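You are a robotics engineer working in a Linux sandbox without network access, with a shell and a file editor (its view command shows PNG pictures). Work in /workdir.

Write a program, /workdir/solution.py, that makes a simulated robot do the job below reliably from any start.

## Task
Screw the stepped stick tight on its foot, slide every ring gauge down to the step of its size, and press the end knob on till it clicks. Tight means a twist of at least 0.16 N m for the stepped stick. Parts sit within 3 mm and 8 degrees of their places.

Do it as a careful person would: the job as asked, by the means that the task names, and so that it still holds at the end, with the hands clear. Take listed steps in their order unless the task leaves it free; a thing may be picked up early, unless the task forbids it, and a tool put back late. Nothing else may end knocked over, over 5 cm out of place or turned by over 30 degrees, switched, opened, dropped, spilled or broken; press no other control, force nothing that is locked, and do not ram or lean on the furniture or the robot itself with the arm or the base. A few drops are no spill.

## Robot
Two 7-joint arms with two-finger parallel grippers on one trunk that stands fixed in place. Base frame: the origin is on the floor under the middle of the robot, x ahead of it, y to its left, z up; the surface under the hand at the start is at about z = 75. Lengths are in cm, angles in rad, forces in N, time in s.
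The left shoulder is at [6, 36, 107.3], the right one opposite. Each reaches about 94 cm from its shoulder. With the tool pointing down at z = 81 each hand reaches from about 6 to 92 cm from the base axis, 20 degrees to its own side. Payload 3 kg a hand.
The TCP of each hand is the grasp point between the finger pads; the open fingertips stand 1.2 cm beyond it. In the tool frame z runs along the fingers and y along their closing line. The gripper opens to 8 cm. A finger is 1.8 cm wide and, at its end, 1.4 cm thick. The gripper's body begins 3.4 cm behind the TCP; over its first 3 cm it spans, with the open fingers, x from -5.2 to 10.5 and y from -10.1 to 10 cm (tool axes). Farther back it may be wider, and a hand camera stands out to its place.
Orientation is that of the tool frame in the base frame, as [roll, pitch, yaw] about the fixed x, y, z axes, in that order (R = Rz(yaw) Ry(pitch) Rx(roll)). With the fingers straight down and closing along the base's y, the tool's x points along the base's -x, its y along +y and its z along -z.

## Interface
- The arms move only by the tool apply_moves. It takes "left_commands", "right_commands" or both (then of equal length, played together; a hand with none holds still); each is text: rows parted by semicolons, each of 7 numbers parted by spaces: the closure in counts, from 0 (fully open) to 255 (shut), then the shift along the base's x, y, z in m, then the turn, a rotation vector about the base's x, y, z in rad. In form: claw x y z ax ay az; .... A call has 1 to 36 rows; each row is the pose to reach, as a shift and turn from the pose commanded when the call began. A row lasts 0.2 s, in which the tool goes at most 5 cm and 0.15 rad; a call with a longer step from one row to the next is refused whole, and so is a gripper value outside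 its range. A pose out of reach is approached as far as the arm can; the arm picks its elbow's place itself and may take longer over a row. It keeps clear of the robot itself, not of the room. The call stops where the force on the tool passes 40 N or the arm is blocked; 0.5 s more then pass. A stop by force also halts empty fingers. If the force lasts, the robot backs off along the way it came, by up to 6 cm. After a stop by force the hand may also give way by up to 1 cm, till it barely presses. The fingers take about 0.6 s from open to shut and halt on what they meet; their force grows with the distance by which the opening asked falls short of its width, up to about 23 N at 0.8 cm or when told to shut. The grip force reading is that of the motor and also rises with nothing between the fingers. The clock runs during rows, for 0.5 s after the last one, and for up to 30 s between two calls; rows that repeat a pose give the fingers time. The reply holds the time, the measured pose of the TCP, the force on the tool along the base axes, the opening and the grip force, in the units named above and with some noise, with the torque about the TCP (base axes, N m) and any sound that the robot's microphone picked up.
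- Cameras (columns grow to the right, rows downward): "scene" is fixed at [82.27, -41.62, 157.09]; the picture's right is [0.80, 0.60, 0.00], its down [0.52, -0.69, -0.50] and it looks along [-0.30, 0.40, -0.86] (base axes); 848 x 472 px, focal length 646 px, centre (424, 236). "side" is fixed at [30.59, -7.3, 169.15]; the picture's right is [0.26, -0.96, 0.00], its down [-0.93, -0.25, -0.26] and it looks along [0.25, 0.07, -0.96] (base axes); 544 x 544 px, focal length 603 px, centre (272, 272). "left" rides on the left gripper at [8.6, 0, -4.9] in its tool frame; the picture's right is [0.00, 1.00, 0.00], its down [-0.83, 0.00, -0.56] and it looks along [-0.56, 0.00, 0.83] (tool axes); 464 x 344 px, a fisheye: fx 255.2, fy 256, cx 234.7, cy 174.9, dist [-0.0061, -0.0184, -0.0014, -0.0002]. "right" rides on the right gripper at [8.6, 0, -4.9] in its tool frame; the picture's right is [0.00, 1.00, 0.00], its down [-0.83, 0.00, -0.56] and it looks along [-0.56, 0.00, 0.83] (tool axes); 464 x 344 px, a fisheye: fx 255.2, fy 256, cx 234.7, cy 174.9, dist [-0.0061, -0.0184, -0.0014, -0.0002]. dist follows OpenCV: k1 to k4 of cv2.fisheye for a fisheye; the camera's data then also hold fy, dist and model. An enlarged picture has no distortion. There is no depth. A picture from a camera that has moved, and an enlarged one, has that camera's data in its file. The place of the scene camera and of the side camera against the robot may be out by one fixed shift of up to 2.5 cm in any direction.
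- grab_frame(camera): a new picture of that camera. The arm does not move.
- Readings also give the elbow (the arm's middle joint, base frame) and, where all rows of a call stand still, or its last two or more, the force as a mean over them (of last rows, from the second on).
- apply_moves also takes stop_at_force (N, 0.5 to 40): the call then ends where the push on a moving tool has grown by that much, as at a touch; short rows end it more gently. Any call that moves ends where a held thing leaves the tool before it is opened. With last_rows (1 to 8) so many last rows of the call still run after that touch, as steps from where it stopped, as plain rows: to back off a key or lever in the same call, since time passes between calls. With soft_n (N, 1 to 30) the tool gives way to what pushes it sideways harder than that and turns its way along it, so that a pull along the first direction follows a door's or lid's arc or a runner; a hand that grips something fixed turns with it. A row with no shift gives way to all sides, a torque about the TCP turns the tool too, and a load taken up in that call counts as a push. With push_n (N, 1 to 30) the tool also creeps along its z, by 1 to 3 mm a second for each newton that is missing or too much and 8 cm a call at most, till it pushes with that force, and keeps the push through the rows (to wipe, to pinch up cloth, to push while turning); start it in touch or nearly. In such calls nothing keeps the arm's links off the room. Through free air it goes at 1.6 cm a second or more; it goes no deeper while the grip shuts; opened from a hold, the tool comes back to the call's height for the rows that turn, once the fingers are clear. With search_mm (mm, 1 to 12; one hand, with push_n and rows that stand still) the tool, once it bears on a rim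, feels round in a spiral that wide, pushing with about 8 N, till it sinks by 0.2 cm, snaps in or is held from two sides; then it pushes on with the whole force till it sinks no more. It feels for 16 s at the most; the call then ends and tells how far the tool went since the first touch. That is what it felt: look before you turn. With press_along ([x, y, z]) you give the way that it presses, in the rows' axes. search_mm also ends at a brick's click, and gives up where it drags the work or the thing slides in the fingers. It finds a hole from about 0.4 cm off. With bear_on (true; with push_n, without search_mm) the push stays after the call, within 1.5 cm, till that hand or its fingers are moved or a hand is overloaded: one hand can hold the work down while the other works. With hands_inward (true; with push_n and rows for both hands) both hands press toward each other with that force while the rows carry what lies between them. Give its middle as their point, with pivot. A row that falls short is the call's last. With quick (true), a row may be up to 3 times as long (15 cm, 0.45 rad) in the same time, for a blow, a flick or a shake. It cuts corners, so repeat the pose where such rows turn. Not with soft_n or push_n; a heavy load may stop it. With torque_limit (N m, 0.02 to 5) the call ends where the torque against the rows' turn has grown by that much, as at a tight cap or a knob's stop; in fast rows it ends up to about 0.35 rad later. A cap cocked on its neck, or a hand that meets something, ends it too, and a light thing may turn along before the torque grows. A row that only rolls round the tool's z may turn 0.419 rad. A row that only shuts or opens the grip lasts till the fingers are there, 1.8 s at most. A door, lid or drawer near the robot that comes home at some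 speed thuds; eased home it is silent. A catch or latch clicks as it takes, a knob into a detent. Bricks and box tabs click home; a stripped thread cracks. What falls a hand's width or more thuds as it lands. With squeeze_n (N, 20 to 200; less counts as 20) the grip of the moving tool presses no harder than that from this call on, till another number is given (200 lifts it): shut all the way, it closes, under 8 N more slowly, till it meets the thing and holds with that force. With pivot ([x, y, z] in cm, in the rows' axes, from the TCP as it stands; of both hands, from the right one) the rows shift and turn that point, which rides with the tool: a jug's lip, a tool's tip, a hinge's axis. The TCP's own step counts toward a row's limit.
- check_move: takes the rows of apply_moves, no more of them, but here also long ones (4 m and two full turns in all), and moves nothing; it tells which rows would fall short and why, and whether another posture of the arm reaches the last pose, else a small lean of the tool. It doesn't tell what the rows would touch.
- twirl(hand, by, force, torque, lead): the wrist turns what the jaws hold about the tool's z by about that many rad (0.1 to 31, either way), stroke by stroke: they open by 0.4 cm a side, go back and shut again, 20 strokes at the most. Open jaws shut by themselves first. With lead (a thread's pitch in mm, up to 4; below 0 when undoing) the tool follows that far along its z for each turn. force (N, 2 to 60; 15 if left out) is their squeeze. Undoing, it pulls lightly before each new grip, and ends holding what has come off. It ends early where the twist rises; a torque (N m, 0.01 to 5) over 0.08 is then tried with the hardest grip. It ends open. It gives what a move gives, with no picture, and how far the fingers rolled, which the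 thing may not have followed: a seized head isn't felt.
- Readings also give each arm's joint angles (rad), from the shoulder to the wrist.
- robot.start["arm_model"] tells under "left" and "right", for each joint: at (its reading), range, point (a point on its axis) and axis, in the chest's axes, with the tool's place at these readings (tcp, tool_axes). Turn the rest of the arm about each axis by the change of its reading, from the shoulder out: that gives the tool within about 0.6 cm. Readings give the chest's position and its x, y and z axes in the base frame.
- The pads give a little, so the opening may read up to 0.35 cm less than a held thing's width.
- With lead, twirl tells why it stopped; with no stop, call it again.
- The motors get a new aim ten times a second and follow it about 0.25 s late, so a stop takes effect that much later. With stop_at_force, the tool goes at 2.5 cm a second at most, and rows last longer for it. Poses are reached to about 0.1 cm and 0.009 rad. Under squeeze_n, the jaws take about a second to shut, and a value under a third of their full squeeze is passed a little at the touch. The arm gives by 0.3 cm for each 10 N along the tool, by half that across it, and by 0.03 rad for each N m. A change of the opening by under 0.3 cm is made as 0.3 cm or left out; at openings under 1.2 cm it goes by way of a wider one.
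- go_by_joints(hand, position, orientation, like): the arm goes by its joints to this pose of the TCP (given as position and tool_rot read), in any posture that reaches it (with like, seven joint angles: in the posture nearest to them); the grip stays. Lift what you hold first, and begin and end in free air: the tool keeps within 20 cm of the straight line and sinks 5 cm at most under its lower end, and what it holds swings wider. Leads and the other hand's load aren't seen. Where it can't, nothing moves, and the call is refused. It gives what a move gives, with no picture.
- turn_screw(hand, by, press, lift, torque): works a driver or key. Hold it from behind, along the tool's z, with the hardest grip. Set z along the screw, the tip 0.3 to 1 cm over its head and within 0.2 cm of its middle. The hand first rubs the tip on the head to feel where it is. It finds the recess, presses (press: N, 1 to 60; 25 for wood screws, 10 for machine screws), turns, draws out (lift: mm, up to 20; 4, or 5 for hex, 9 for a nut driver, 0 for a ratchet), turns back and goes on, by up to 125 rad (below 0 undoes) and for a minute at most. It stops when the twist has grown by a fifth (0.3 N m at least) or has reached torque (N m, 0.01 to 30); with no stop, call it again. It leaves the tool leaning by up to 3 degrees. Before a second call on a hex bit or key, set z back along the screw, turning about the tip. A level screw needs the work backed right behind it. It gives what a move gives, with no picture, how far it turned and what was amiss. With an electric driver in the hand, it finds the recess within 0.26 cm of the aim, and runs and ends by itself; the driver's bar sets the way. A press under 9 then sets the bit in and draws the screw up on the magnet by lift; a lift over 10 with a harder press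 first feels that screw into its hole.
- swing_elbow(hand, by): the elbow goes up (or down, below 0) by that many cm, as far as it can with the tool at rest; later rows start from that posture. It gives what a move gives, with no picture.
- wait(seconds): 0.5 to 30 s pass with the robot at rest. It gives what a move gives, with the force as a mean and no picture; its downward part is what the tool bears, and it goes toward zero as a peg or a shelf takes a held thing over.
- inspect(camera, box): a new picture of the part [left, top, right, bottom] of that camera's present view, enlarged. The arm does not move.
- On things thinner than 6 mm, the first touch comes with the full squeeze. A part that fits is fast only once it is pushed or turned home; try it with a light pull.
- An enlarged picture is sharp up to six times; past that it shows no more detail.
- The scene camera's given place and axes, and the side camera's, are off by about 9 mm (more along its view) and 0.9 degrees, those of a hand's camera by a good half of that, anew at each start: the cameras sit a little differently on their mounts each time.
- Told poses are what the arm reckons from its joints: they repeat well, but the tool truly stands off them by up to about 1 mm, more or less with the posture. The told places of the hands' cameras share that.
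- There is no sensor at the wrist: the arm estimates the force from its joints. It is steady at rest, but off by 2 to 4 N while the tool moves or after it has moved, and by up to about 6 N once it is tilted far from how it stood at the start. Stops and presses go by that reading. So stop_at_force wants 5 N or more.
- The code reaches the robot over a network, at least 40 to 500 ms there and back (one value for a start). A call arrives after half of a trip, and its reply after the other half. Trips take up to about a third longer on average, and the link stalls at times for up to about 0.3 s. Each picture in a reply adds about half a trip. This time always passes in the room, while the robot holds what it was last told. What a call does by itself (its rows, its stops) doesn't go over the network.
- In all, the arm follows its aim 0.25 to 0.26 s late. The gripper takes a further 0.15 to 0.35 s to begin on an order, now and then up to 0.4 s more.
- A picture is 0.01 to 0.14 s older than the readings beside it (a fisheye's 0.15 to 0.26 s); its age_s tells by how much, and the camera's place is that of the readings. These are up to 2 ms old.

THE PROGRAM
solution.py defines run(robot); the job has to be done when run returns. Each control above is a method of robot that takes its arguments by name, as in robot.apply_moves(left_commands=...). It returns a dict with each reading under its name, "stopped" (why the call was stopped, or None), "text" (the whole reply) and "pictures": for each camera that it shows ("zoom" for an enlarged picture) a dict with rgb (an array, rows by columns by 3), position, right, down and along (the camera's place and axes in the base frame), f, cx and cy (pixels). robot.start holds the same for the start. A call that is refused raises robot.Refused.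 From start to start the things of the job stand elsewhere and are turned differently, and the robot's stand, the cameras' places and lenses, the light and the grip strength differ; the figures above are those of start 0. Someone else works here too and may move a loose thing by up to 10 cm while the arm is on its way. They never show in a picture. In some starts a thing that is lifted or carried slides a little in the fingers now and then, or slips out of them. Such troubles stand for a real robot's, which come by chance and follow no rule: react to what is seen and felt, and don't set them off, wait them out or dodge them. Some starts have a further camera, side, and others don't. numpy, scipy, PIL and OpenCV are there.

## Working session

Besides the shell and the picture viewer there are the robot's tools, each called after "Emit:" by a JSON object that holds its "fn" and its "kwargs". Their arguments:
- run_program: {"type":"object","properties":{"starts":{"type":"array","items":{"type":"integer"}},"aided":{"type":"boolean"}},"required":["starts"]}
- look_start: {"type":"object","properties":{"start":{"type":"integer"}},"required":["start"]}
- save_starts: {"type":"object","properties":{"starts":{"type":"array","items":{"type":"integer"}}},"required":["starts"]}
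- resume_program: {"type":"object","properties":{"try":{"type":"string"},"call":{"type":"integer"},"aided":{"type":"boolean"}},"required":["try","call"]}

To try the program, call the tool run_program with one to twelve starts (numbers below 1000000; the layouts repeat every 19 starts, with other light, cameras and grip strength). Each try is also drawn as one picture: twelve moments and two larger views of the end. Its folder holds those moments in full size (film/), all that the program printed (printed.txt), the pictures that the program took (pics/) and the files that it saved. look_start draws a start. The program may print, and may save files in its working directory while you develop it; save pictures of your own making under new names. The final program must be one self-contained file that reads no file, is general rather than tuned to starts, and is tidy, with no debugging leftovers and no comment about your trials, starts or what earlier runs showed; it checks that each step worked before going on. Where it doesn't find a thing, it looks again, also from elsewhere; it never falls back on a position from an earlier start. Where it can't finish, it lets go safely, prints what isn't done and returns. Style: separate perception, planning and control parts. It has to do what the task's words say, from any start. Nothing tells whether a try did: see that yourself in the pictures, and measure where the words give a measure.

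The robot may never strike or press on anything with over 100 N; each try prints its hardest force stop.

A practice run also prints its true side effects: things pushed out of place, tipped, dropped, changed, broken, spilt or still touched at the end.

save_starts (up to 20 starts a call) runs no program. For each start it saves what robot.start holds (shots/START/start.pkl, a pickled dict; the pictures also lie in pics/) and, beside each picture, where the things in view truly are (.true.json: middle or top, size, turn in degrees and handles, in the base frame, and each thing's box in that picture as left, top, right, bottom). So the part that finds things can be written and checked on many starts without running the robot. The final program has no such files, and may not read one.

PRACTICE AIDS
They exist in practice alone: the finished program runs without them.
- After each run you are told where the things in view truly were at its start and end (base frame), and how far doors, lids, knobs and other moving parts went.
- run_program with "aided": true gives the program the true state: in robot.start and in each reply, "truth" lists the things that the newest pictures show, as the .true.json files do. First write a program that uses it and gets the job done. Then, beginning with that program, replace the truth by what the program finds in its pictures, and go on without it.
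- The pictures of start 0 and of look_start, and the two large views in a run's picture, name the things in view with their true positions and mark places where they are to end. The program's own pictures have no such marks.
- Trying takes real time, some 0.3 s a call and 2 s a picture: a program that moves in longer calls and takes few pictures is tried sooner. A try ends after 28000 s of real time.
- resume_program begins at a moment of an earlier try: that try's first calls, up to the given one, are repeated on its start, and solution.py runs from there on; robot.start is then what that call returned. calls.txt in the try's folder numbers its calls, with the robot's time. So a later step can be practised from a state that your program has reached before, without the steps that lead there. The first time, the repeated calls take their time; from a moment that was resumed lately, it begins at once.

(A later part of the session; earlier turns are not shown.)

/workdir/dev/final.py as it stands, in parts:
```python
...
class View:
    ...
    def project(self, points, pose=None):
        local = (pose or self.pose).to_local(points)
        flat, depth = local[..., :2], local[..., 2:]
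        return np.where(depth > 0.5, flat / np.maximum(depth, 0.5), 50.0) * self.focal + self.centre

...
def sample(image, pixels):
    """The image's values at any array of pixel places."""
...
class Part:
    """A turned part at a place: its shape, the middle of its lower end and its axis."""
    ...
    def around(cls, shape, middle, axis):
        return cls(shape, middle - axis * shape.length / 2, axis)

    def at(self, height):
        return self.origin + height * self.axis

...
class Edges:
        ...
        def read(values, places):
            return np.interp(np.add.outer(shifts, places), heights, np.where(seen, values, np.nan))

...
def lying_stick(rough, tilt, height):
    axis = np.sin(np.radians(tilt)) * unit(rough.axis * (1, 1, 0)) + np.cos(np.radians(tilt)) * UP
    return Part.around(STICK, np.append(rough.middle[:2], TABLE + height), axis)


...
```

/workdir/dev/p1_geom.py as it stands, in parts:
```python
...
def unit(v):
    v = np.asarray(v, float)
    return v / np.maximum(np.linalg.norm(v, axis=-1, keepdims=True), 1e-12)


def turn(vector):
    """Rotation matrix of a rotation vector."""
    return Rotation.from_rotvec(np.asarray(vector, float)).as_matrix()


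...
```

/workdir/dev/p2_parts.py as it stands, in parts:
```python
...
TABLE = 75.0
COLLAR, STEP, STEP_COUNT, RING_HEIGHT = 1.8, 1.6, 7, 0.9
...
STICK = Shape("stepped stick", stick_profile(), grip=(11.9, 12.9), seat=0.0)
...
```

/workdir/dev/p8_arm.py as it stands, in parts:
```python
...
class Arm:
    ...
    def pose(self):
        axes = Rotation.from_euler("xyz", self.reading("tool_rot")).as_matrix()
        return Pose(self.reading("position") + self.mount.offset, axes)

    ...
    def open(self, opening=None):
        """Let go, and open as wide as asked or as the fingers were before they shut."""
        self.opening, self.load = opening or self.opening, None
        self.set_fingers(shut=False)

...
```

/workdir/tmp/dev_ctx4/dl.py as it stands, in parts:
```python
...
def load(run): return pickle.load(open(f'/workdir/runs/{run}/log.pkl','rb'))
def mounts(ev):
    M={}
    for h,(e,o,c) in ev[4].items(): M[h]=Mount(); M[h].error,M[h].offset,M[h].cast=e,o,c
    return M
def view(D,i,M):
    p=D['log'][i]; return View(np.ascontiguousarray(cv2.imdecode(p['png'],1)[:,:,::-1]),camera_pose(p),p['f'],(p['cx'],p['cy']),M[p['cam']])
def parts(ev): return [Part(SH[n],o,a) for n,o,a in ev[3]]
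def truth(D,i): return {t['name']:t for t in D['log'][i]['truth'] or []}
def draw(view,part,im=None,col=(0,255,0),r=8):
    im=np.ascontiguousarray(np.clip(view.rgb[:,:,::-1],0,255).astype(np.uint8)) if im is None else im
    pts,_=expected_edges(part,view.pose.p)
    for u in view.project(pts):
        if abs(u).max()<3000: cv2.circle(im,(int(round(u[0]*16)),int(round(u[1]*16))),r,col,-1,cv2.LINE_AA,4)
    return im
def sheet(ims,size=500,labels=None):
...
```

```bash
cd /workdir/dev; cat wrap.py dl.py sheet2.py ed.py
```

```text
# ---- dev wrapper (not part of the final program)
import pickle as _pk, time as _tm, sys as _sys, traceback as _tb
_run=run; STOP_ON_BLOCK=True
def run(robot):
    LOG=[]; T={t['name']:t for t in robot.start.get('truth',[]) or []}; NOW=[0.0]; N=[0]; ELB={'left':[],'right':[]}; EV=[]; CALLS=[]
    np.set_printoptions(precision=2,suppress=True,linewidth=250)
    def say(*a): print('%5.0f #%d'%(NOW[0],N[0]),*a)
    class R:
        Refused=robot.Refused; start=robot.start
        def __getattr__(s,n):
            def f(**k):
                r=getattr(robot,n)(**k); N[0]+=1
                CALLS.append((n,k,{a:b for a,b in r.items() if a not in('pictures','truth')}))
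                if 't' in r:
                    NOW[0]=r['t']
                    for h in ELB: ELB[h].append(r[h+'_elbow'])
                for t in r.get('truth',[]) or []: T[t['name']]=t
                for cam,p in (r.get('pictures') or {}).items():
                    fr=_sys._getframe(3); tag=fr.f_code.co_name
                    if tag[0]=='<': tag=fr.f_back.f_code.co_name
                    LOG.append(dict({a:b for a,b in p.items() if a!='rgb'},png=cv2.imencode('.jpg',p['rgb'][:,:,::-1],[1,97])[1],cam=k.get('camera'),tag=tag,t=NOW[0],truth=r.get('truth')))
                ex=[l for l in r['text'].split('\n') if l.startswith('heard')]
                if n=='twirl': ex=[l for l in r['text'].split('\n') if not l.startswith(('t:','left_','right_','chest'))]
                if (r.get('stopped') and 'as much as' not in r['stopped']) or ex: say('   ',n,r.get('stopped'),ex)
                if 'blocked' in (r.get('stopped') or ''):
                    say({a:np.array(b) for a,b in r.items() if a.endswith(('position','rot','angles','elbow','force'))})
                    if STOP_ON_BLOCK: raise KeyError('blocked')
                return r
            return f
    g=globals()
    def err(p):
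        t=T.get(p.shape.name)
        return '' if t is None or 'truth' not in robot.start else ' err%s tilt %.0f/%s'%(p.middle-t['centre'],np.degrees(p.tilt),t['tilt'])
    def hook(name,show):
        f=g[name]
        def w(*a,**k):
            r=f(*a,**k); EV.append((name,len(LOG),NOW[0],[(x.shape.name,x.origin,x.axis) for x in (*a,*(r if isinstance(r,tuple) else ())) if isinstance(x,Part)],{h.hand:(h.mount.error,h.mount.offset,h.mount.cast) for h in JOB[0].arms}))
            say('  ',name,'p%d'%(len(LOG)-1),show(r,*a)); return r
        g[name]=w
    mv=lambda r,p,*a:'%s %.2f moved%s tilt %.1f%s'%(p.shape.name[:6],r[1],r[0].origin-p.origin,np.degrees(r[0].tilt),err(r[0]))
    hook('find_again',mv); hook('find_in_hand',mv); hook('axis_as_seen',lambda r,*a:r)
    hook('stick_on_foot',lambda r,*a:r); hook('find_on_stick',lambda r,v,s,st:'%s %.2f over %.2f%s'%(s.name[:6],r[1],r[0].origin[2]-st.origin[2]-s.seat,err(r[0])))
    hook('has_turned',lambda r,a,b,s:(r,round(float(unit(ink_on_stick(a,s).ravel())@unit(ink_on_stick(b,s).ravel())),2)))
    hook('read_scene',lambda r,*a:'foot %s '%r.foot.origin+'; '.join('%s %s %.0f'%(s.name[:4],p.middle.round(1),np.degrees(p.tilt)) for s,p in r.loose.items())+' MISSING %s'%[s.name for s in LOOSE[len(r.stand):] if s not in r.loose])
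    JOB=[None]
    def meth(cls,name,before=None,after=None):
        f=getattr(cls,name)
        def w(self,*a,**k):
            if cls is Job: JOB[0]=self
            if before and not (name=='take_posture' and self.pose.p[2]>117): say(name,before(self,*a,**k))
            r=f(self,*a,**k)
            if after: say('  ',name,after(self,r,*a,**k))
            return r
        setattr(cls,name,w)
    for n in ('survey','mount_stick','screw_stick','tighten_collar','put_on_knob','press_knob','recover'): meth(Job,n,lambda s:'')
    meth(Job,'slide_on_ring',lambda s,r:r.name); meth(Job,'lead_down',lambda s,r:r.name); meth(Job,'put_aside',lambda s,p:p.shape.name)
    meth(Job,'calibrate',after=lambda s,r:[(a.mount.error,a.mount.offset) for a in s.arms])
    meth(Job,'take',after=lambda s,r,gs:r and '%s h%.0f t%.0f c%.1f w%.2f z%.2f'%(r.arm.hand,np.degrees(r.pose.swing_and_twist()[1]),np.degrees(held_tilt(r.held)),r.cost,r.arm.width,r.pose.p[2]))
    meth(Arm,'take_posture',lambda s,j:'' if 0 else '%s %s -> %s at %s'%(s.hand,s.joints[:3],j[:3],s.pose.p.round(0)))
    f0=Arm.rise
    def rise(self,height,step=3.0,touch=None):
        z=self.pose.p[2]; r=f0(self,height,step,touch)
        if touch or -0.3<height<0: say('     down %.2f of %.2f'%(z-self.pose.p[2],-height),'TOUCH' if r else '','F',self.reading('force'),'' if not self.load or not JOB[0].scene else 'over %.2f'%(self.pose.to_world(self.load.origin)[2]-JOB[0].scene.place_of(self.load.shape).origin[2]))
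        return r
    Arm.rise=rise
    if STOP_ON_BLOCK:
        fin=Job.finish; Job.finish=lambda s: None if _sys.exc_info()[0] else fin(s)
    try: _run(R())
    except Exception: _tb.print_exc(file=_sys.stdout)
    finally:
        _pk.dump(dict(log=LOG,ev=EV,calls=CALLS,start={k:v for k,v in robot.start.items()}),open('log.pkl','wb'))
        E={h:np.array(v) for h,v in ELB.items()}
        say('END pics',len(LOG),'cpu %.0f'%_tm.process_time(),'elbow ymax %.0f ymin %.0f zmin %.0f'%(E['left'][:,1].max(),E['right'][:,1].min(),min(e[:,2].min() for e in E.values())))
import os; os.environ['OMP_NUM_THREADS']=os.environ['OPENBLAS_NUM_THREADS']='1'
import pickle,glob,sys,time
exec(''.join(open('/workdir/dev/'+f).read() for f in sorted(glob.glob('p[0-8]_*.py',root_dir='/workdir/dev'))))
np.set_printoptions(precision=2,suppress=True,linewidth=220); cv2.setNumThreads(1)
SH={s.name:s for s in [FOOT,*LOOSE]}
def load(run): return pickle.load(open(f'/workdir/runs/{run}/log.pkl','rb'))
def mounts(ev):
    M={}
    for h,(e,o,c) in ev[4].items(): M[h]=Mount(); M[h].error,M[h].offset,M[h].cast=e,o,c
    return M
def view(D,i,M):
    p=D['log'][i]; return View(np.ascontiguousarray(cv2.imdecode(p['png'],1)[:,:,::-1]),camera_pose(p),p['f'],(p['cx'],p['cy']),M[p['cam']])
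def parts(ev): return [Part(SH[n],o,a) for n,o,a in ev[3]]
def truth(D,i): return {t['name']:t for t in D['log'][i]['truth'] or []}
def draw(view,part,im=None,col=(0,255,0),r=8):
    im=np.ascontiguousarray(np.clip(view.rgb[:,:,::-1],0,255).astype(np.uint8)) if im is None else im
    pts,_=expected_edges(part,view.pose.p)
    for u in view.project(pts):
        if abs(u).max()<3000: cv2.circle(im,(int(round(u[0]*16)),int(round(u[1]*16))),r,col,-1,cv2.LINE_AA,4)
    return im
def sheet(ims,size=500,labels=None):
    out=[]
    for k,im in enumerate(ims):
        s=size/max(im.shape[:2]); im=cv2.resize(im,None,fx=s,fy=s,interpolation=cv2.INTER_AREA if s<1 else cv2.INTER_LINEAR)
        c=np.zeros((size,size,3),np.uint8); c[:im.shape[0],:im.shape[1]]=im
        if labels: cv2.putText(c,str(labels[k]),(4,14),0,0.5,(0,255,255),1)
        out.append(c)
    n=max(1,1500//size)
    while len(out)%n and len(out)>n: out.append(np.zeros_like(out[0]))
    cv2.imwrite('/workdir/tmp/sheet.png',np.vstack([np.hstack(out[k:k+n]) for k in range(0,len(out),n)]))
import pickle,cv2,numpy as np,sys
def load(run):
    d=pickle.load(open(f'/workdir/runs/{run}/log.pkl','rb')); return d
def img(p): return cv2.imdecode(p['png'],1)
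if __name__=='__main__':
    d=load(sys.argv[1]); idx=[int(a) for a in sys.argv[3:]]
    size=int(sys.argv[2]); ims=[]
    for i in idx:
        im=img(d['log'][i]); s=size/max(im.shape[:2]); im=cv2.resize(im,None,fx=s,fy=s,interpolation=cv2.INTER_AREA)
        c=np.zeros((size,size,3),np.uint8); c[:im.shape[0],:im.shape[1]]=im
        cv2.putText(c,'p%d %s'%(i,d['log'][i]['tag']),(4,14),0,0.5,(0,255,255),1); ims.append(c)
    n=max(1,1500//size)
    while len(ims)%n and len(ims)>n: ims.append(np.zeros_like(ims[0]))
    cv2.imwrite('/workdir/tmp/sheet.png',np.vstack([np.hstack(ims[k:k+n]) for k in range(0,len(ims),n)]))
def sub(fn,a,b):
    s=open(fn).read(); assert s.count(a)==1,(fn,a,s.count(a)); open(fn,'w').write(s.replace(a,b))
def between(fn,a,b,new):
    "replace from the start of a up to the start of b (None: end)"
    s=open(fn).read(); assert s.count(a)==1,(fn,a,s.count(a)); i=s.index(a); j=len(s) if b is None else s.index(b,i+1)
    open(fn,'w').write(s[:i]+new+s[j:])
```

```bash
cd /workdir/runs; ls | tail -12; for s in 21 33 26; do ls -la 027_start$s; tail -8 027_start$s/printed.txt | cut -c1-250; tail -3 027_start$s/calls.txt | cut -c1-200; done; du -sh /workdir/runs; df -h /workdir
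```

```text
024_start25
024_start29
025_start20
026_start20
027_start20
027_start21
027_start22
027_start26
027_start29
027_start30
027_start33
027_start34
total 1540
drwxr-xr-x  4 agent agent    4096 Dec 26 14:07 .
drwxr-xr-x 53 agent agent    4096 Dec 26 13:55 ..
-rw-r--r--  1 agent agent    2009 Jan  1  1970 calls.txt
drwxr-xr-x  2 agent agent    4096 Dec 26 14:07 film
-rw-r--r--  1 agent agent 1445583 Jan  1  1970 film.png
drwxr-xr-x  2 agent agent    4096 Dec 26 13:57 pics
-rw-r--r--  1 agent agent     205 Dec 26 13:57 printed.txt
-rw-r--r--  1 agent agent  105635 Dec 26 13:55 solution.py
    0 #0 survey 
  118 #104    calibrate [(array([ 0.04, -0.15,  0.18, -0.01, -0.  ,  0.  ]), array([-0.  , -0.08,  0.  ])), (array([ 0.03, -0.19, -0.21,  0.01,  0.  ,  0.  ]), array([0.  , 0.08, 0.  ]))]
102 116.8 s apply_moves
103 117.8 s wait
104 117.9 s inspect
total 1420
drwxr-xr-x  4 agent agent    4096 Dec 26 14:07 .
drwxr-xr-x 53 agent agent    4096 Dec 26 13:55 ..
-rw-r--r--  1 agent agent    2038 Jan  1  1970 calls.txt
drwxr-xr-x  2 agent agent    4096 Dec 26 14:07 film
-rw-r--r--  1 agent agent 1320828 Jan  1  1970 film.png
drwxr-xr-x  2 agent agent    4096 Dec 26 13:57 pics
-rw-r--r--  1 agent agent     297 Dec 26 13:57 printed.txt
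-rw-r--r--  1 agent agent  105635 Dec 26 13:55 solution.py
    0 #0 survey 
   90 #81 take_posture right [ 1.09 -0.39 -0.79] -> [ 0.57 -0.28 -0.32] at [ 51. -26. 110.]
  128 #105    calibrate [(array([ 0.13, -0.45,  1.44,  0.  ,  0.01, -0.01]), array([-0.02, -0.03,  0.  ])), (array([ 0.28,  0.04,  0.98,  0.  , -0.01,  0.01]), array([0.02, 0.03, 0.  ]))]
103 127.2 s apply_moves
104 128.4 s wait
105 128.6 s inspect
total 124
drwxr-xr-x  4 agent agent   4096 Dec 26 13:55 .
drwxr-xr-x 53 agent agent   4096 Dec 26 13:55 ..
drwxr-xr-x  2 agent agent   4096 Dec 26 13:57 .link
drwxr-xr-x  2 agent agent   4096 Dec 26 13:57 pics
-rw-r--r--  1 agent agent    617 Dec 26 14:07 printed.txt
-rw-r--r--  1 agent agent 105635 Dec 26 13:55 solution.py
    0 #0 survey 
   90 #79 take_posture right [ 0.99 -0.22 -0.59] -> [ 0.17 -0.18  0.21] at [ 51. -18. 106.]
  129 #103    calibrate [(array([ 0.46, -0.15,  0.51, -0.01,  0.  ,  0.  ]), array([0.08, 0.02, 0.  ])), (array([ 0.11,  0.23, -0.63, -0.  ,  0.  , -0.  ]), array([-0.08, -0.02,  0.  ]))]
  129 #103    read_scene p46 foot [65.52  6.45 75.  ] step [68.3 28.1 77.3] 85; blue [71.9 12.6 75.4] 0; oran [48.3  0.5 75.4] 0; gree [52.1 12.9 75.8] 17; purp [73.3 -7.  76.1] 33; yell [57.4 14.7 75.4] 0; red  [56.6  1.6 75.4] 0; teal [ 57.1 -16.  
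  129 #103 mount_stick 
1.9G	/workdir/runs
Filesystem      Size  Used Avail Use% Mounted on
/dev/vda        252G  3.4G   78G   5% /tail: cannot open '027_start26/calls.txt' for reading: No such file or directory
```

```bash
cd /workdir/runs; head -60 027_start34/printed.txt | cut -c1-260
```

```text
    0 #0 survey 
  142 #99    calibrate [(array([ 0.73, -0.05,  0.61, -0.  , -0.01,  0.  ]), array([ 0.06, -0.01,  0.  ])), (array([-0.02,  0.06, -0.55, -0.  ,  0.01, -0.01]), array([-0.06,  0.01,  0.  ]))]
  142 #99    read_scene p44 foot [65.5  -8.56 75.  ] step [78.3 -4.  76.2] 96; blue [59.7 -1.9 75.4] 0; oran [ 64.6 -33.5  76.4] 42; gree [ 57.2 -43.2  75.4] 0; purp [ 44.6 -22.9  75.4] 0; yell [ 61.2 -16.3  76.1] 37; red  [46.1 -3.9 75.4] 0; teal [ 75.8 -19.1
  142 #99 mount_stick 
  142 #99 put_aside stepped stick
  177 #106    find_again p45 steppe 0.37 moved[-0.1  -0.25  0.01] tilt 96.0 err[ 0.   -0.36  0.  ] tilt 96/96
  186 #109    take right h-110 t-96 c1.2 w2.26 z77.30
  196 #113      down 1.96 of 2.00  F [-0.4 -0.6 -1.9] over 0.33
  201 #116    find_again p46 steppe 0.25 moved[ 0.54 -0.21 -0.03] tilt 96.0 err[-0.07 -0.31 -0.03] tilt 96/96
Setback: the stepped stick is not where it was.
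  201 #116 recover 
  207 #119 survey 
  214 #123    stick_on_foot p47 None
  283 #170    read_scene p81 foot [65.5  -8.56 75.  ] step [45.4  9.1 76.2] 96; blue [59.7 -1.9 75.4] 0; oran [ 64.7 -33.5  76.4] 43; gree [ 57.2 -43.2  75.4] 0; purp [ 44.6 -22.9  75.4] 0; yell [ 61.2 -16.3  76.1] 37; red  [46.2 -3.9 75.4] 0; teal [ 75.8 -19.
  283 #170 mount_stick 
  304 #174    find_again p82 steppe 0.36 moved[-0.1  -0.39  0.07] tilt 96.0 err[-0.16 -0.43  0.05] tilt 96/96
  304 #174    take None
  304 #174 mount_stick 
  309 #178    find_again p83 steppe 0.26 moved[0.01 0.26 0.04] tilt 96.0 err[-0.18 -0.16  0.09] tilt 96/96
Setback: the stepped stick is not where it was.
  309 #178 recover 
  316 #181 survey 
  324 #185    stick_on_foot p84 None
  390 #231    read_scene p116 foot [65.5  -8.56 75.  ] step [45.5  9.1 76.1] 96; blue [59.7 -1.9 75.4] 0; oran [ 64.6 -33.5  76.4] 43; gree [ 57.2 -43.2  75.4] 0; purp [ 44.6 -22.8  75.4] 0; yell [ 61.2 -16.3  76.1] 37; red  [46.1 -3.9 75.4] 0; teal [ 75.8 -19
  390 #231 mount_stick 
  423 #239    find_again p117 steppe 0.37 moved[-0.29 -0.29  0.07] tilt 96.0 err[-0.04 -0.43  0.01] tilt 96/96
  423 #239    take None
  423 #239 mount_stick 
  428 #243    find_again p118 steppe 0.32 moved[-0.   -0.    0.07] tilt 96.0 err[-0.04 -0.43  0.08] tilt 96/96
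  437 #246    take left h71 t96 c0.3 w1.30 z76.36
  449 #250     apply_moves stopped in row 12 (left hand): the held thing left the tool; the commanded pose is now the measured one []
Setback: the left arm was stopped: stopped in row 12 (left hand): the held thing left the tool; the commanded pose is now the measured one.
  449 #250 recover 
  455 #253 survey 
  462 #257    stick_on_foot p119 None
  528 #307    read_scene p156 foot [65.5  -8.56 75.  ] blue [59.7 -1.9 75.4] 0; oran [ 64.7 -33.5  76.4] 41; gree [ 57.2 -43.1  75.4] 0; purp [ 44.6 -22.9  75.4] 0; yell [ 61.2 -16.3  76.1] 39; red  [46.1 -4.  75.4] 0; teal [ 75.8 -19.2  75.4] 0; end  [ 72.4 -
  528 #307 mount_stick 
Setback: the stepped stick is not to be seen.
  528 #307 recover 
  550 #310 survey 
  558 #314    stick_on_foot p157 None
  624 #362    read_scene p192 foot [65.5  -8.56 75.  ] blue [59.7 -1.9 75.4] 0; oran [ 64.7 -33.5  76.4] 43; gree [ 57.2 -43.2  75.4] 0; purp [ 44.6 -22.9  75.4] 0; yell [ 61.2 -16.3  76.1] 37; red  [46.2 -4.  75.4] 0; teal [ 75.9 -19.1  75.6] 14; end  [ 72.4 
  624 #362 mount_stick 
Setback: the stepped stick is not to be seen.
  624 #362 recover 
  642 #365 survey 
  651 #369    stick_on_foot p193 None
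  718 #414    read_scene p225 foot [65.5  -8.56 75.  ] blue [59.7 -1.9 75.4] 0; oran [ 64.6 -33.5  76.3] 43; gree [ 57.2 -43.2  75.4] 0; purp [ 44.6 -22.8  75.4] 0; yell [ 61.2 -16.3  76. ] 143; red  [46.1 -3.9 75.4] 0; teal [ 75.8 -19.1  75.4] 0; end  [ 72.4 
  718 #414 mount_stick 
Setback: the stepped stick is not to be seen.
  718 #414 recover 
  732 #417 survey 
  744 #422    stick_on_foot p226 None
  814 #473    read_scene p263 foot [65.5  -8.56 75.  ] blue [59.7 -1.9 75.4] 0; oran [ 64.7 -33.5  76.4] 41; gree [ 57.2 -43.2  75.4] 0; purp [ 44.6 -22.9  75.4] 0; yell [ 61.2 -16.3  76.1] 37; red  [46.1 -4.  75.4] 0; teal [ 75.8 -19.2  75.4] 0; end  [ 72.4 -
  814 #473 mount_stick 
Setback: the stepped stick is not to be seen.
  814 #473 recover 
  838 #476 survey 
  845 #480    stick_on_foot p264 None
  908 #528    read_scene p299 foot [65.5  -8.56 75.  ] blue [59.7 -1.9 75.4] 0; oran [ 64.7 -33.5  76.5] 43; gree [ 57.2 -43.2  75.4] 0; purp [ 44.6 -22.9  75.4] 0; yell [ 61.2 -16.3  76.2] 37; red  [46.1 -4.  75.4] 0; teal [ 75.9 -19.1  75.6] 14; end  [ 72.4 
```

```bash
cd /workdir/dev; python3 - <<'E'
exec(open('dl.py').read())
D=load('027_start34')
for i in range(243,254):
    n,k,r=D['calls'][i]
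    print(i+1,n,{a:(b[:60]+'..%d'%(b.count(';')+1) if isinstance(b,str) and len(b)>60 else b) for a,b in k.items()},[r.get(x) for x in('t','left_position','left_width','left_force','stopped')])
print([ (i,p['tag'],cv2.imdecode(p['png'],1).shape) for i,p in enumerate(D['log']) if i in (0,1,5,45,46,47,82,83,117,118)])
ims=[];lab=[]
for ev in D['ev']:
    if ev[0]=='find_again':
        v=view(D,ev[1]-1,mounts(ev)); ims.append(draw(v,parts(ev)[-1],r=12)); lab.append(ev[1]-1)
        print(truth(D,ev[1]-1).get('stepped stick'))
sheet(ims,500,lab)
E
```

```text
244 apply_moves {'left_commands': '181 0.00006 -0.00001 -0.01401 0.00008 0.00021 0.00039;181 0...8'} [431.9, [47.14, 13.83, 78.33], 2.29, [0.4, 0.1, -1.1], None]
245 apply_moves {'left_commands': '181 -0.00001 0.00006 -0.00290 0.00008 0.00021 0.00039;181 -0..8', 'stop_at_force': 6} [434.5, [47.11, 13.89, 76.35], 2.29, [0.7, -0.4, 0.5], None]
246 apply_moves {'left_commands': '255 0.00000 0.00000 0.00000 0.00000 0.00000 0.00000;255 0.00..3'} [437.4, [47.11, 13.9, 76.36], 1.3, [0.1, 0.1, 0.5], None]
247 apply_moves {'left_commands': '255 -0.00020 -0.00055 0.00872 0.00002 0.00006 0.00000;255 -0..25'} [443.4, [42.3, 0.56, 88.27], 1.28, [-0.4, 1.0, -5.5], None]
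248 apply_moves {'left_commands': '255 0.00000 0.00000 0.00667 0.00000 -0.00000 0.00000;255 0.0..4'} [445.2, [42.31, 0.51, 90.31], 1.28, [-0.1, 0.4, -3.7], None]
249 check_move {'left_commands': '255 0.00000 0.00000 0.00166 0.00000 -0.00000 0.00000;255 0.0..19'} [None, None, None, None, None]
250 apply_moves {'left_commands': '255 0.00000 0.00000 0.00166 0.00000 -0.00000 0.00000;255 0.0..19'} [449.4, [59.21, -5.97, 91.93], 0.0, [-0.4, -0.4, -1.3], 'stopped in row 12 (left hand): the held thing left the tool; the commanded pose is now the measured one']
251 wait {'seconds': 0.5} [450.9, [59.21, -5.96, 91.93], 0.0, [-0.5, -0.2, -1.5], None]
252 apply_moves {'left_commands': '181 0.00000 0.00000 0.00000 0.00000 0.00000 0.00000;181 0.00..3'} [452.9, [59.21, -5.96, 91.92], 2.29, [-0.5, -0.3, -1.5], None]
253 apply_moves {'left_commands': '181 0.00000 0.00000 0.01693 0.00000 -0.00000 -0.00000;181 0...4'} [454.7, [59.17, -5.95, 96.98], 2.29, [-0.6, -0.2, -1.2], None]
254 check_move {'left_commands': '181 0.00000 0.00000 0.00000 -0.00000 0.00000 0.00000;181 0.0..16'} [None, None, None, None, None]
[(0, 'photograph', (464, 464, 3)), (1, 'photograph', (464, 464, 3)), (5, 'photograph', (464, 464, 3)), (45, 'look_again', (464, 464, 3)), (46, 'look_again', (464, 464, 3)), (47, 'view_stand', (464, 464, 3)), (82, 'look_again', (464, 464, 3)), (83, 'look_again', (464, 464, 3)), (117, 'look_again', (464, 464, 3)), (118, 'look_again', (464, 464, 3))]
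{'name': 'stepped stick', 'centre': [78.2, -3.9, 76.2], 'size': [3.4, 3.4, 13.9], 'yaw': 147.0, 'tilt': 96, 'foot_top_z': [73.2, 79.1]}
{'name': 'stepped stick', 'centre': [45.4, 9.2, 76.2], 'size': [3.4, 3.4, 13.9], 'yaw': 124.0, 'tilt': 96, 'foot_top_z': [73.6, 78.8]}
{'name': 'stepped stick', 'centre': [45.4, 9.2, 76.2], 'size': [3.4, 3.4, 13.9], 'yaw': 124.0, 'tilt': 96, 'foot_top_z': [73.6, 78.8]}
{'name': 'stepped stick', 'centre': [45.4, 9.2, 76.2], 'size': [3.4, 3.4, 13.9], 'yaw': 124.0, 'tilt': 96, 'foot_top_z': [73.6, 78.8]}
{'name': 'stepped stick', 'centre': [45.4, 9.2, 76.2], 'size': [3.4, 3.4, 13.9], 'yaw': 124.0, 'tilt': 96, 'foot_top_z': [73.6, 78.8]}
{'name': 'stepped stick', 'centre': [45.4, 9.2, 76.2], 'size': [3.4, 3.4, 13.9], 'yaw': 124.0, 'tilt': 96, 'foot_top_z': [73.6, 78.8]}
```

View /workdir/tmp/sheet.png

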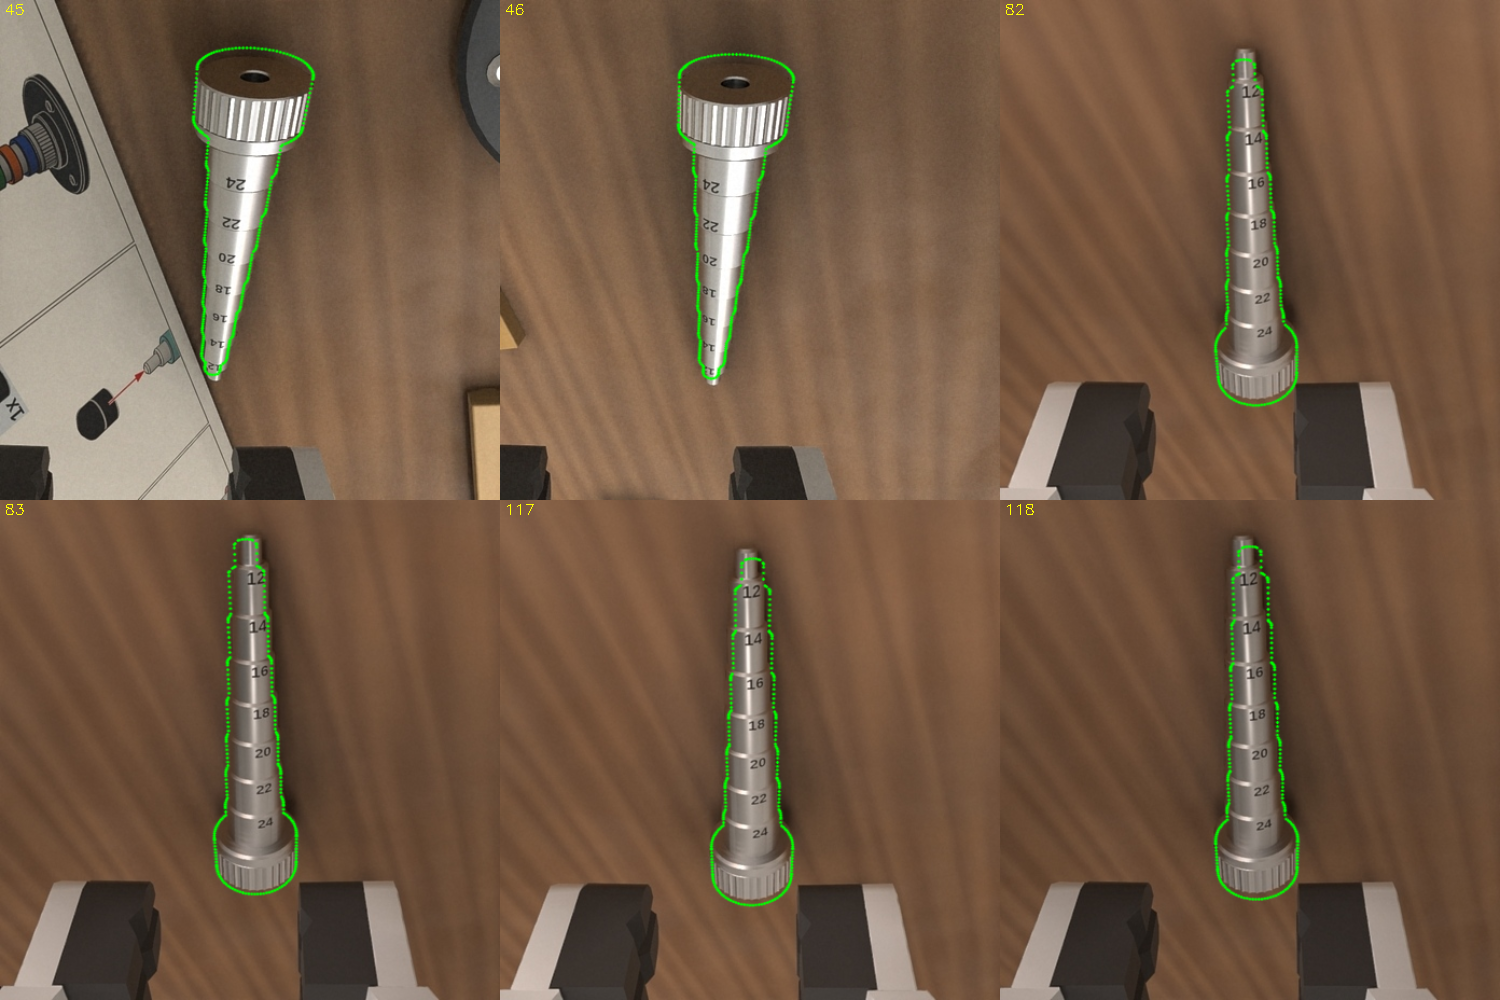

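```bash
cd /workdir/dev; cat ds.py; cat t_loc.py; cat > mk_close.py <<'E'
exec(open('dl.py').read())
out=[]
for f in sorted(glob.glob('/workdir/runs/*/log.pkl')):
    run=f.split('/')[-2]
    try: D=load(run)
    except Exception as e: continue
    if not isinstance(D,dict) or 'ev' not in D: continue
    for ev in D['ev']:
        if ev[0]=='find_again' and ev[3][0][0]=='stepped stick':
            t=truth(D,ev[1]-1).get('stepped stick')
            out.append(dict(run=run,i=ev[1]-1,pic=D['log'][ev[1]-1],ev=ev,t=t))
            print(run,ev[1]-1,t and t['centre'],parts(ev)[-1].middle)
pickle.dump(out,open('/workdir/tmp/close.pkl','wb'))
E
python3 mk_close.py
```

```text
import pickle,glob,sys,time
exec(''.join(open('/workdir/dev/'+f).read() for f in sorted(glob.glob('p[0-7]_*.py',root_dir='/workdir/dev'))))
from sheet import sheet
RUNS={int(d.split('start')[1]):d for d in glob.glob('/workdir/runs/02[12]_start*')}
def mk(p,m): return View(p['rgb'],camera_pose(p),p['f'],(p['cx'],p['cy']),m)
def load(s):
    D=pickle.load(open(RUNS[s]+'/log.pkl','rb')); M={h:Mount() for h in('left','right')}
    V={h:{} for h in M}
    for p in D['log']: V[p['cam']].setdefault(p['tag'],[]).append(mk(p,M[p['cam']]))
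    for h in M: M[h].cast=colour_cast(V[h]['wide'][0])
    T=D['truth']; F=np.array(T['crucible']['centre'])+[0.9,-36.8,0]; F[2]=75
    return D,M,V,T,F
def draw(view,part,im=None,col=(0,255,0)):
    im=np.ascontiguousarray(np.clip(view.rgb[:,:,::-1],0,255).astype(np.uint8)) if im is None else im
    pts,_=expected_edges(part,view.pose.p)
    for u in view.project(pts):
        if abs(u).max()<3000: cv2.circle(im,(int(round(u[0]*16)),int(round(u[1]*16))),8,col,-1,cv2.LINE_AA,4)
    return im
def calibrated(s):
    D,M,V,T,F=load(s); feet={}
    for h in M:
        feet[h],sh=fit_part(Part(FOOT,F,UP),V[h]['foot']+V[h]['cal'],(1.5,1.0,0.6,0.3,0.15,0.08,0.08),(1,1,0,0,0),mount=M[h])
        M[h].offset=F-feet[h].origin
    return D,M,V,T,F
def overviews(V): return [Overview(V[h]['wide']+V[h]['tile']) for h in V]
def true_part(shape,t):
    yaw,tilt=np.radians([t['yaw'],t['tilt']])
    return np.array(t['centre']),t['tilt']
import os; os.environ['OMP_NUM_THREADS']=os.environ['OPENBLAS_NUM_THREADS']='1'
from ds import *
from multiprocessing import Pool
cv2.setNumThreads(1)
def crops(views,p,tag):
    out=[]
    for v in sharpest_views(views,p.middle,p.shape.length/2+1):
        u=v.project(p.middle); r=(p.shape.length/2+2)*v.scale_at(p.middle)
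        out.append((draw(v,p)[max(0,int(u[1]-r)):int(u[1]+r),max(0,int(u[0]-r)):int(u[0]+r)],tag))
    return out
def one(s):
    ims=[]
    D,M,V,T,F=calibrated(s); t=time.time(); O=overviews(V); foot=Part(FOOT,F,UP)
    views=[v for h in V for k in V[h] if k!='cal' for v in V[h][k]]
    ground=Relief(board_heights(O)).with_parts([foot]); line=f"{s:2d} "; found=[]
    for sh in eval(sys.argv[1]):
        G=[g for o in O for g in guess(o,sh,foot)]; tr=T[sh.name]
        near=[np.linalg.norm(g.middle-tr['centre'])<3+4*(sh is STICK) for g in G]
        p,share=locate([g for g,n in zip(G,near) if n],views,ground,found+[foot])
        q,fs=locate([g for g,n in zip(G,near) if not n],views,ground,found+[foot])
        if p is None: line+='| NONE '; continue
        found.append(p); d=p.middle-tr['centre']; tl=np.degrees(p.tilt); tt=tr['tilt']
        if sh.bore: tl=min(tl,180-tl); tt=min(tt,180-tt)
        bad=np.abs(d).max()>0.25 or abs(tl-tt)>5 or share<(0.35 if sh is STICK else 0.6)
        if bad or fs>.2 or not sh.bore or tl or tt: line+=f'|{sh.name[:3]} {share:.2f} {np.linalg.norm(d[:2]):.2f} {d[2]:+.2f}'+(f' {tl:.0f}/{tt}' if tt or tl else '')+('!!' if bad else '')+(f' F{fs:.2f}' if fs>.1 else '')
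        if bad: ims+=crops(views,p,f'{s} {sh.name[:5]} {share:.2f}')
        if fs>0.4: ims+=crops(views,q,f'{s} FALSE {fs:.2f} {q.middle.round(0)}')
    return line+' %.1fs'%(time.time()-t),ims
if __name__=='__main__':
    ims=[]
    for line,i in Pool(2).imap(one,[int(a) for a in sys.argv[2:]] or sorted(RUNS)): print(line); ims+=i
    if ims: sheet(ims[:24],cols=6,size=280)
023_start19 51 [67.3, 21.9, 76.6] [67.23 21.88 76.65]
023_start4 51 [53.0, 5.0, 76.2] [52.97  4.97 76.15]
024_start21 47 [72.0, 3.5, 76.2] [71.89  3.49 76.13]
024_start21 48 [41.0, 21.2, 76.2] [40.83 21.2  76.18]
024_start21 49 [41.0, 21.2, 76.2] [40.88 21.12 76.17]
024_start21 86 [40.3, 21.1, 76.2] [40.23 21.01 76.19]
024_start25 103 [57.6, 30.3, 76.6] [57.65 30.36 76.65]
027_start20 52 [62.1, 12.2, 76.2] [62.04 12.42 76.11]
027_start22 50 [69.2, 14.0, 76.7] [69.13 14.22 76.63]
027_start22 51 [41.7, 20.6, 76.2] [41.96 20.81 76.18]
027_start22 52 [41.7, 20.6, 76.2] [41.66 20.61 76.1 ]
027_start22 53 [41.7, 20.6, 76.2] [41.6  20.69 76.06]
027_start29 54 [68.3, 20.3, 76.2] [68.29 20.3  76.18]
027_start29 92 [68.3, 20.3, 76.2] [68.28 20.32 76.18]
027_start29 129 [68.3, 20.3, 76.2] [68.31 20.33 76.19]
027_start29 167 [68.3, 20.3, 76.2] [68.84 20.37 76.86]
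027_start29 204 [68.3, 20.3, 76.2] [68.35 20.31 76.19]
027_start29 242 [68.3, 20.3, 76.2] [68.63 20.33 76.23]
027_start29 280 [68.3, 20.3, 76.2] [68.83 20.34 76.85]
027_start29 318 [68.3, 20.3, 76.2] [68.76 20.36 76.78]
027_start30 52 [43.9, 25.7, 76.7] [43.97 25.85 76.68]
027_start30 90 [43.9, 25.7, 76.7] [43.98 25.86 76.7 ]
027_start30 128 [44.0, 25.7, 76.7] [43.83 25.62 76.14]
027_start34 45 [78.2, -3.9, 76.2] [78.2  -4.26 76.2 ]
027_start34 46 [45.4, 9.2, 76.2] [45.33  8.89 76.17]
027_start34 82 [45.4, 9.2, 76.2] [45.24  8.77 76.25]
027_start34 83 [45.4, 9.2, 76.2] [45.22  9.04 76.29]
027_start34 117 [45.4, 9.2, 76.2] [45.36  8.77 76.21]
027_start34 118 [45.4, 9.2, 76.2] [45.36  8.77 76.28]
```

```bash
cd /workdir/dev; cat > u1.py <<'E'
exec(open('dl.py').read())
C=pickle.load(open('/workdir/tmp/close.pkl','rb'))
def case(c):
    v=view(dict(log=[c['pic']]),0,mounts(c['ev'])); before,fit=parts(c['ev'])[0],parts(c['ev'])[-1]
    t=c['t']; tr=lying_stick(Part.around(STICK,np.array(t['centre']),fit.axis),t['tilt'],t['centre'][2]-TABLE)
    return v,before,fit,tr
if __name__=='__main__':
  rows=[]
  for c in [C[k] for k in (0,1,2,3,6,7,8,9,10,12,20,23,24,25,27)]:
    v,b,f,stick=case(c)
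    heights=np.arange(-1.5,STICK.length+1.5,0.025)
    toward = unit(np.cross(stick.axis, np.cross(v.pose.p - stick.middle, stick.axis)))
    front = turn(np.outer(np.linspace(-1.3, 1.3, 90), stick.axis)) @ toward
    radii = np.interp(heights, *STICK.profile.T)
    im=sample(v.rgb,v.project(stick.at(heights[:, None, None]) + radii[:, None, None] * front)).transpose(1,0,2)[:,:,::-1].copy()
    for s in [0,*(COLLAR+STEP*np.arange(8)),13.9]: im[:6,int((s+1.5)/0.025)]=(0,255,0)
    cv2.putText(im,'%s %d'%(c['run'][4:],c['i']),(0,85),0,0.4,(0,255,255),1)
    rows.append(im)
  rows.append(rows[0]*0)
  im=np.hstack([np.vstack(rows[:8]),np.vstack(rows[8:])])
  cv2.imwrite('/workdir/tmp/sheet.png',cv2.resize(im,None,fx=1.15,fy=1.15))
E
python3 u1.py
```

```text
(no output)
```

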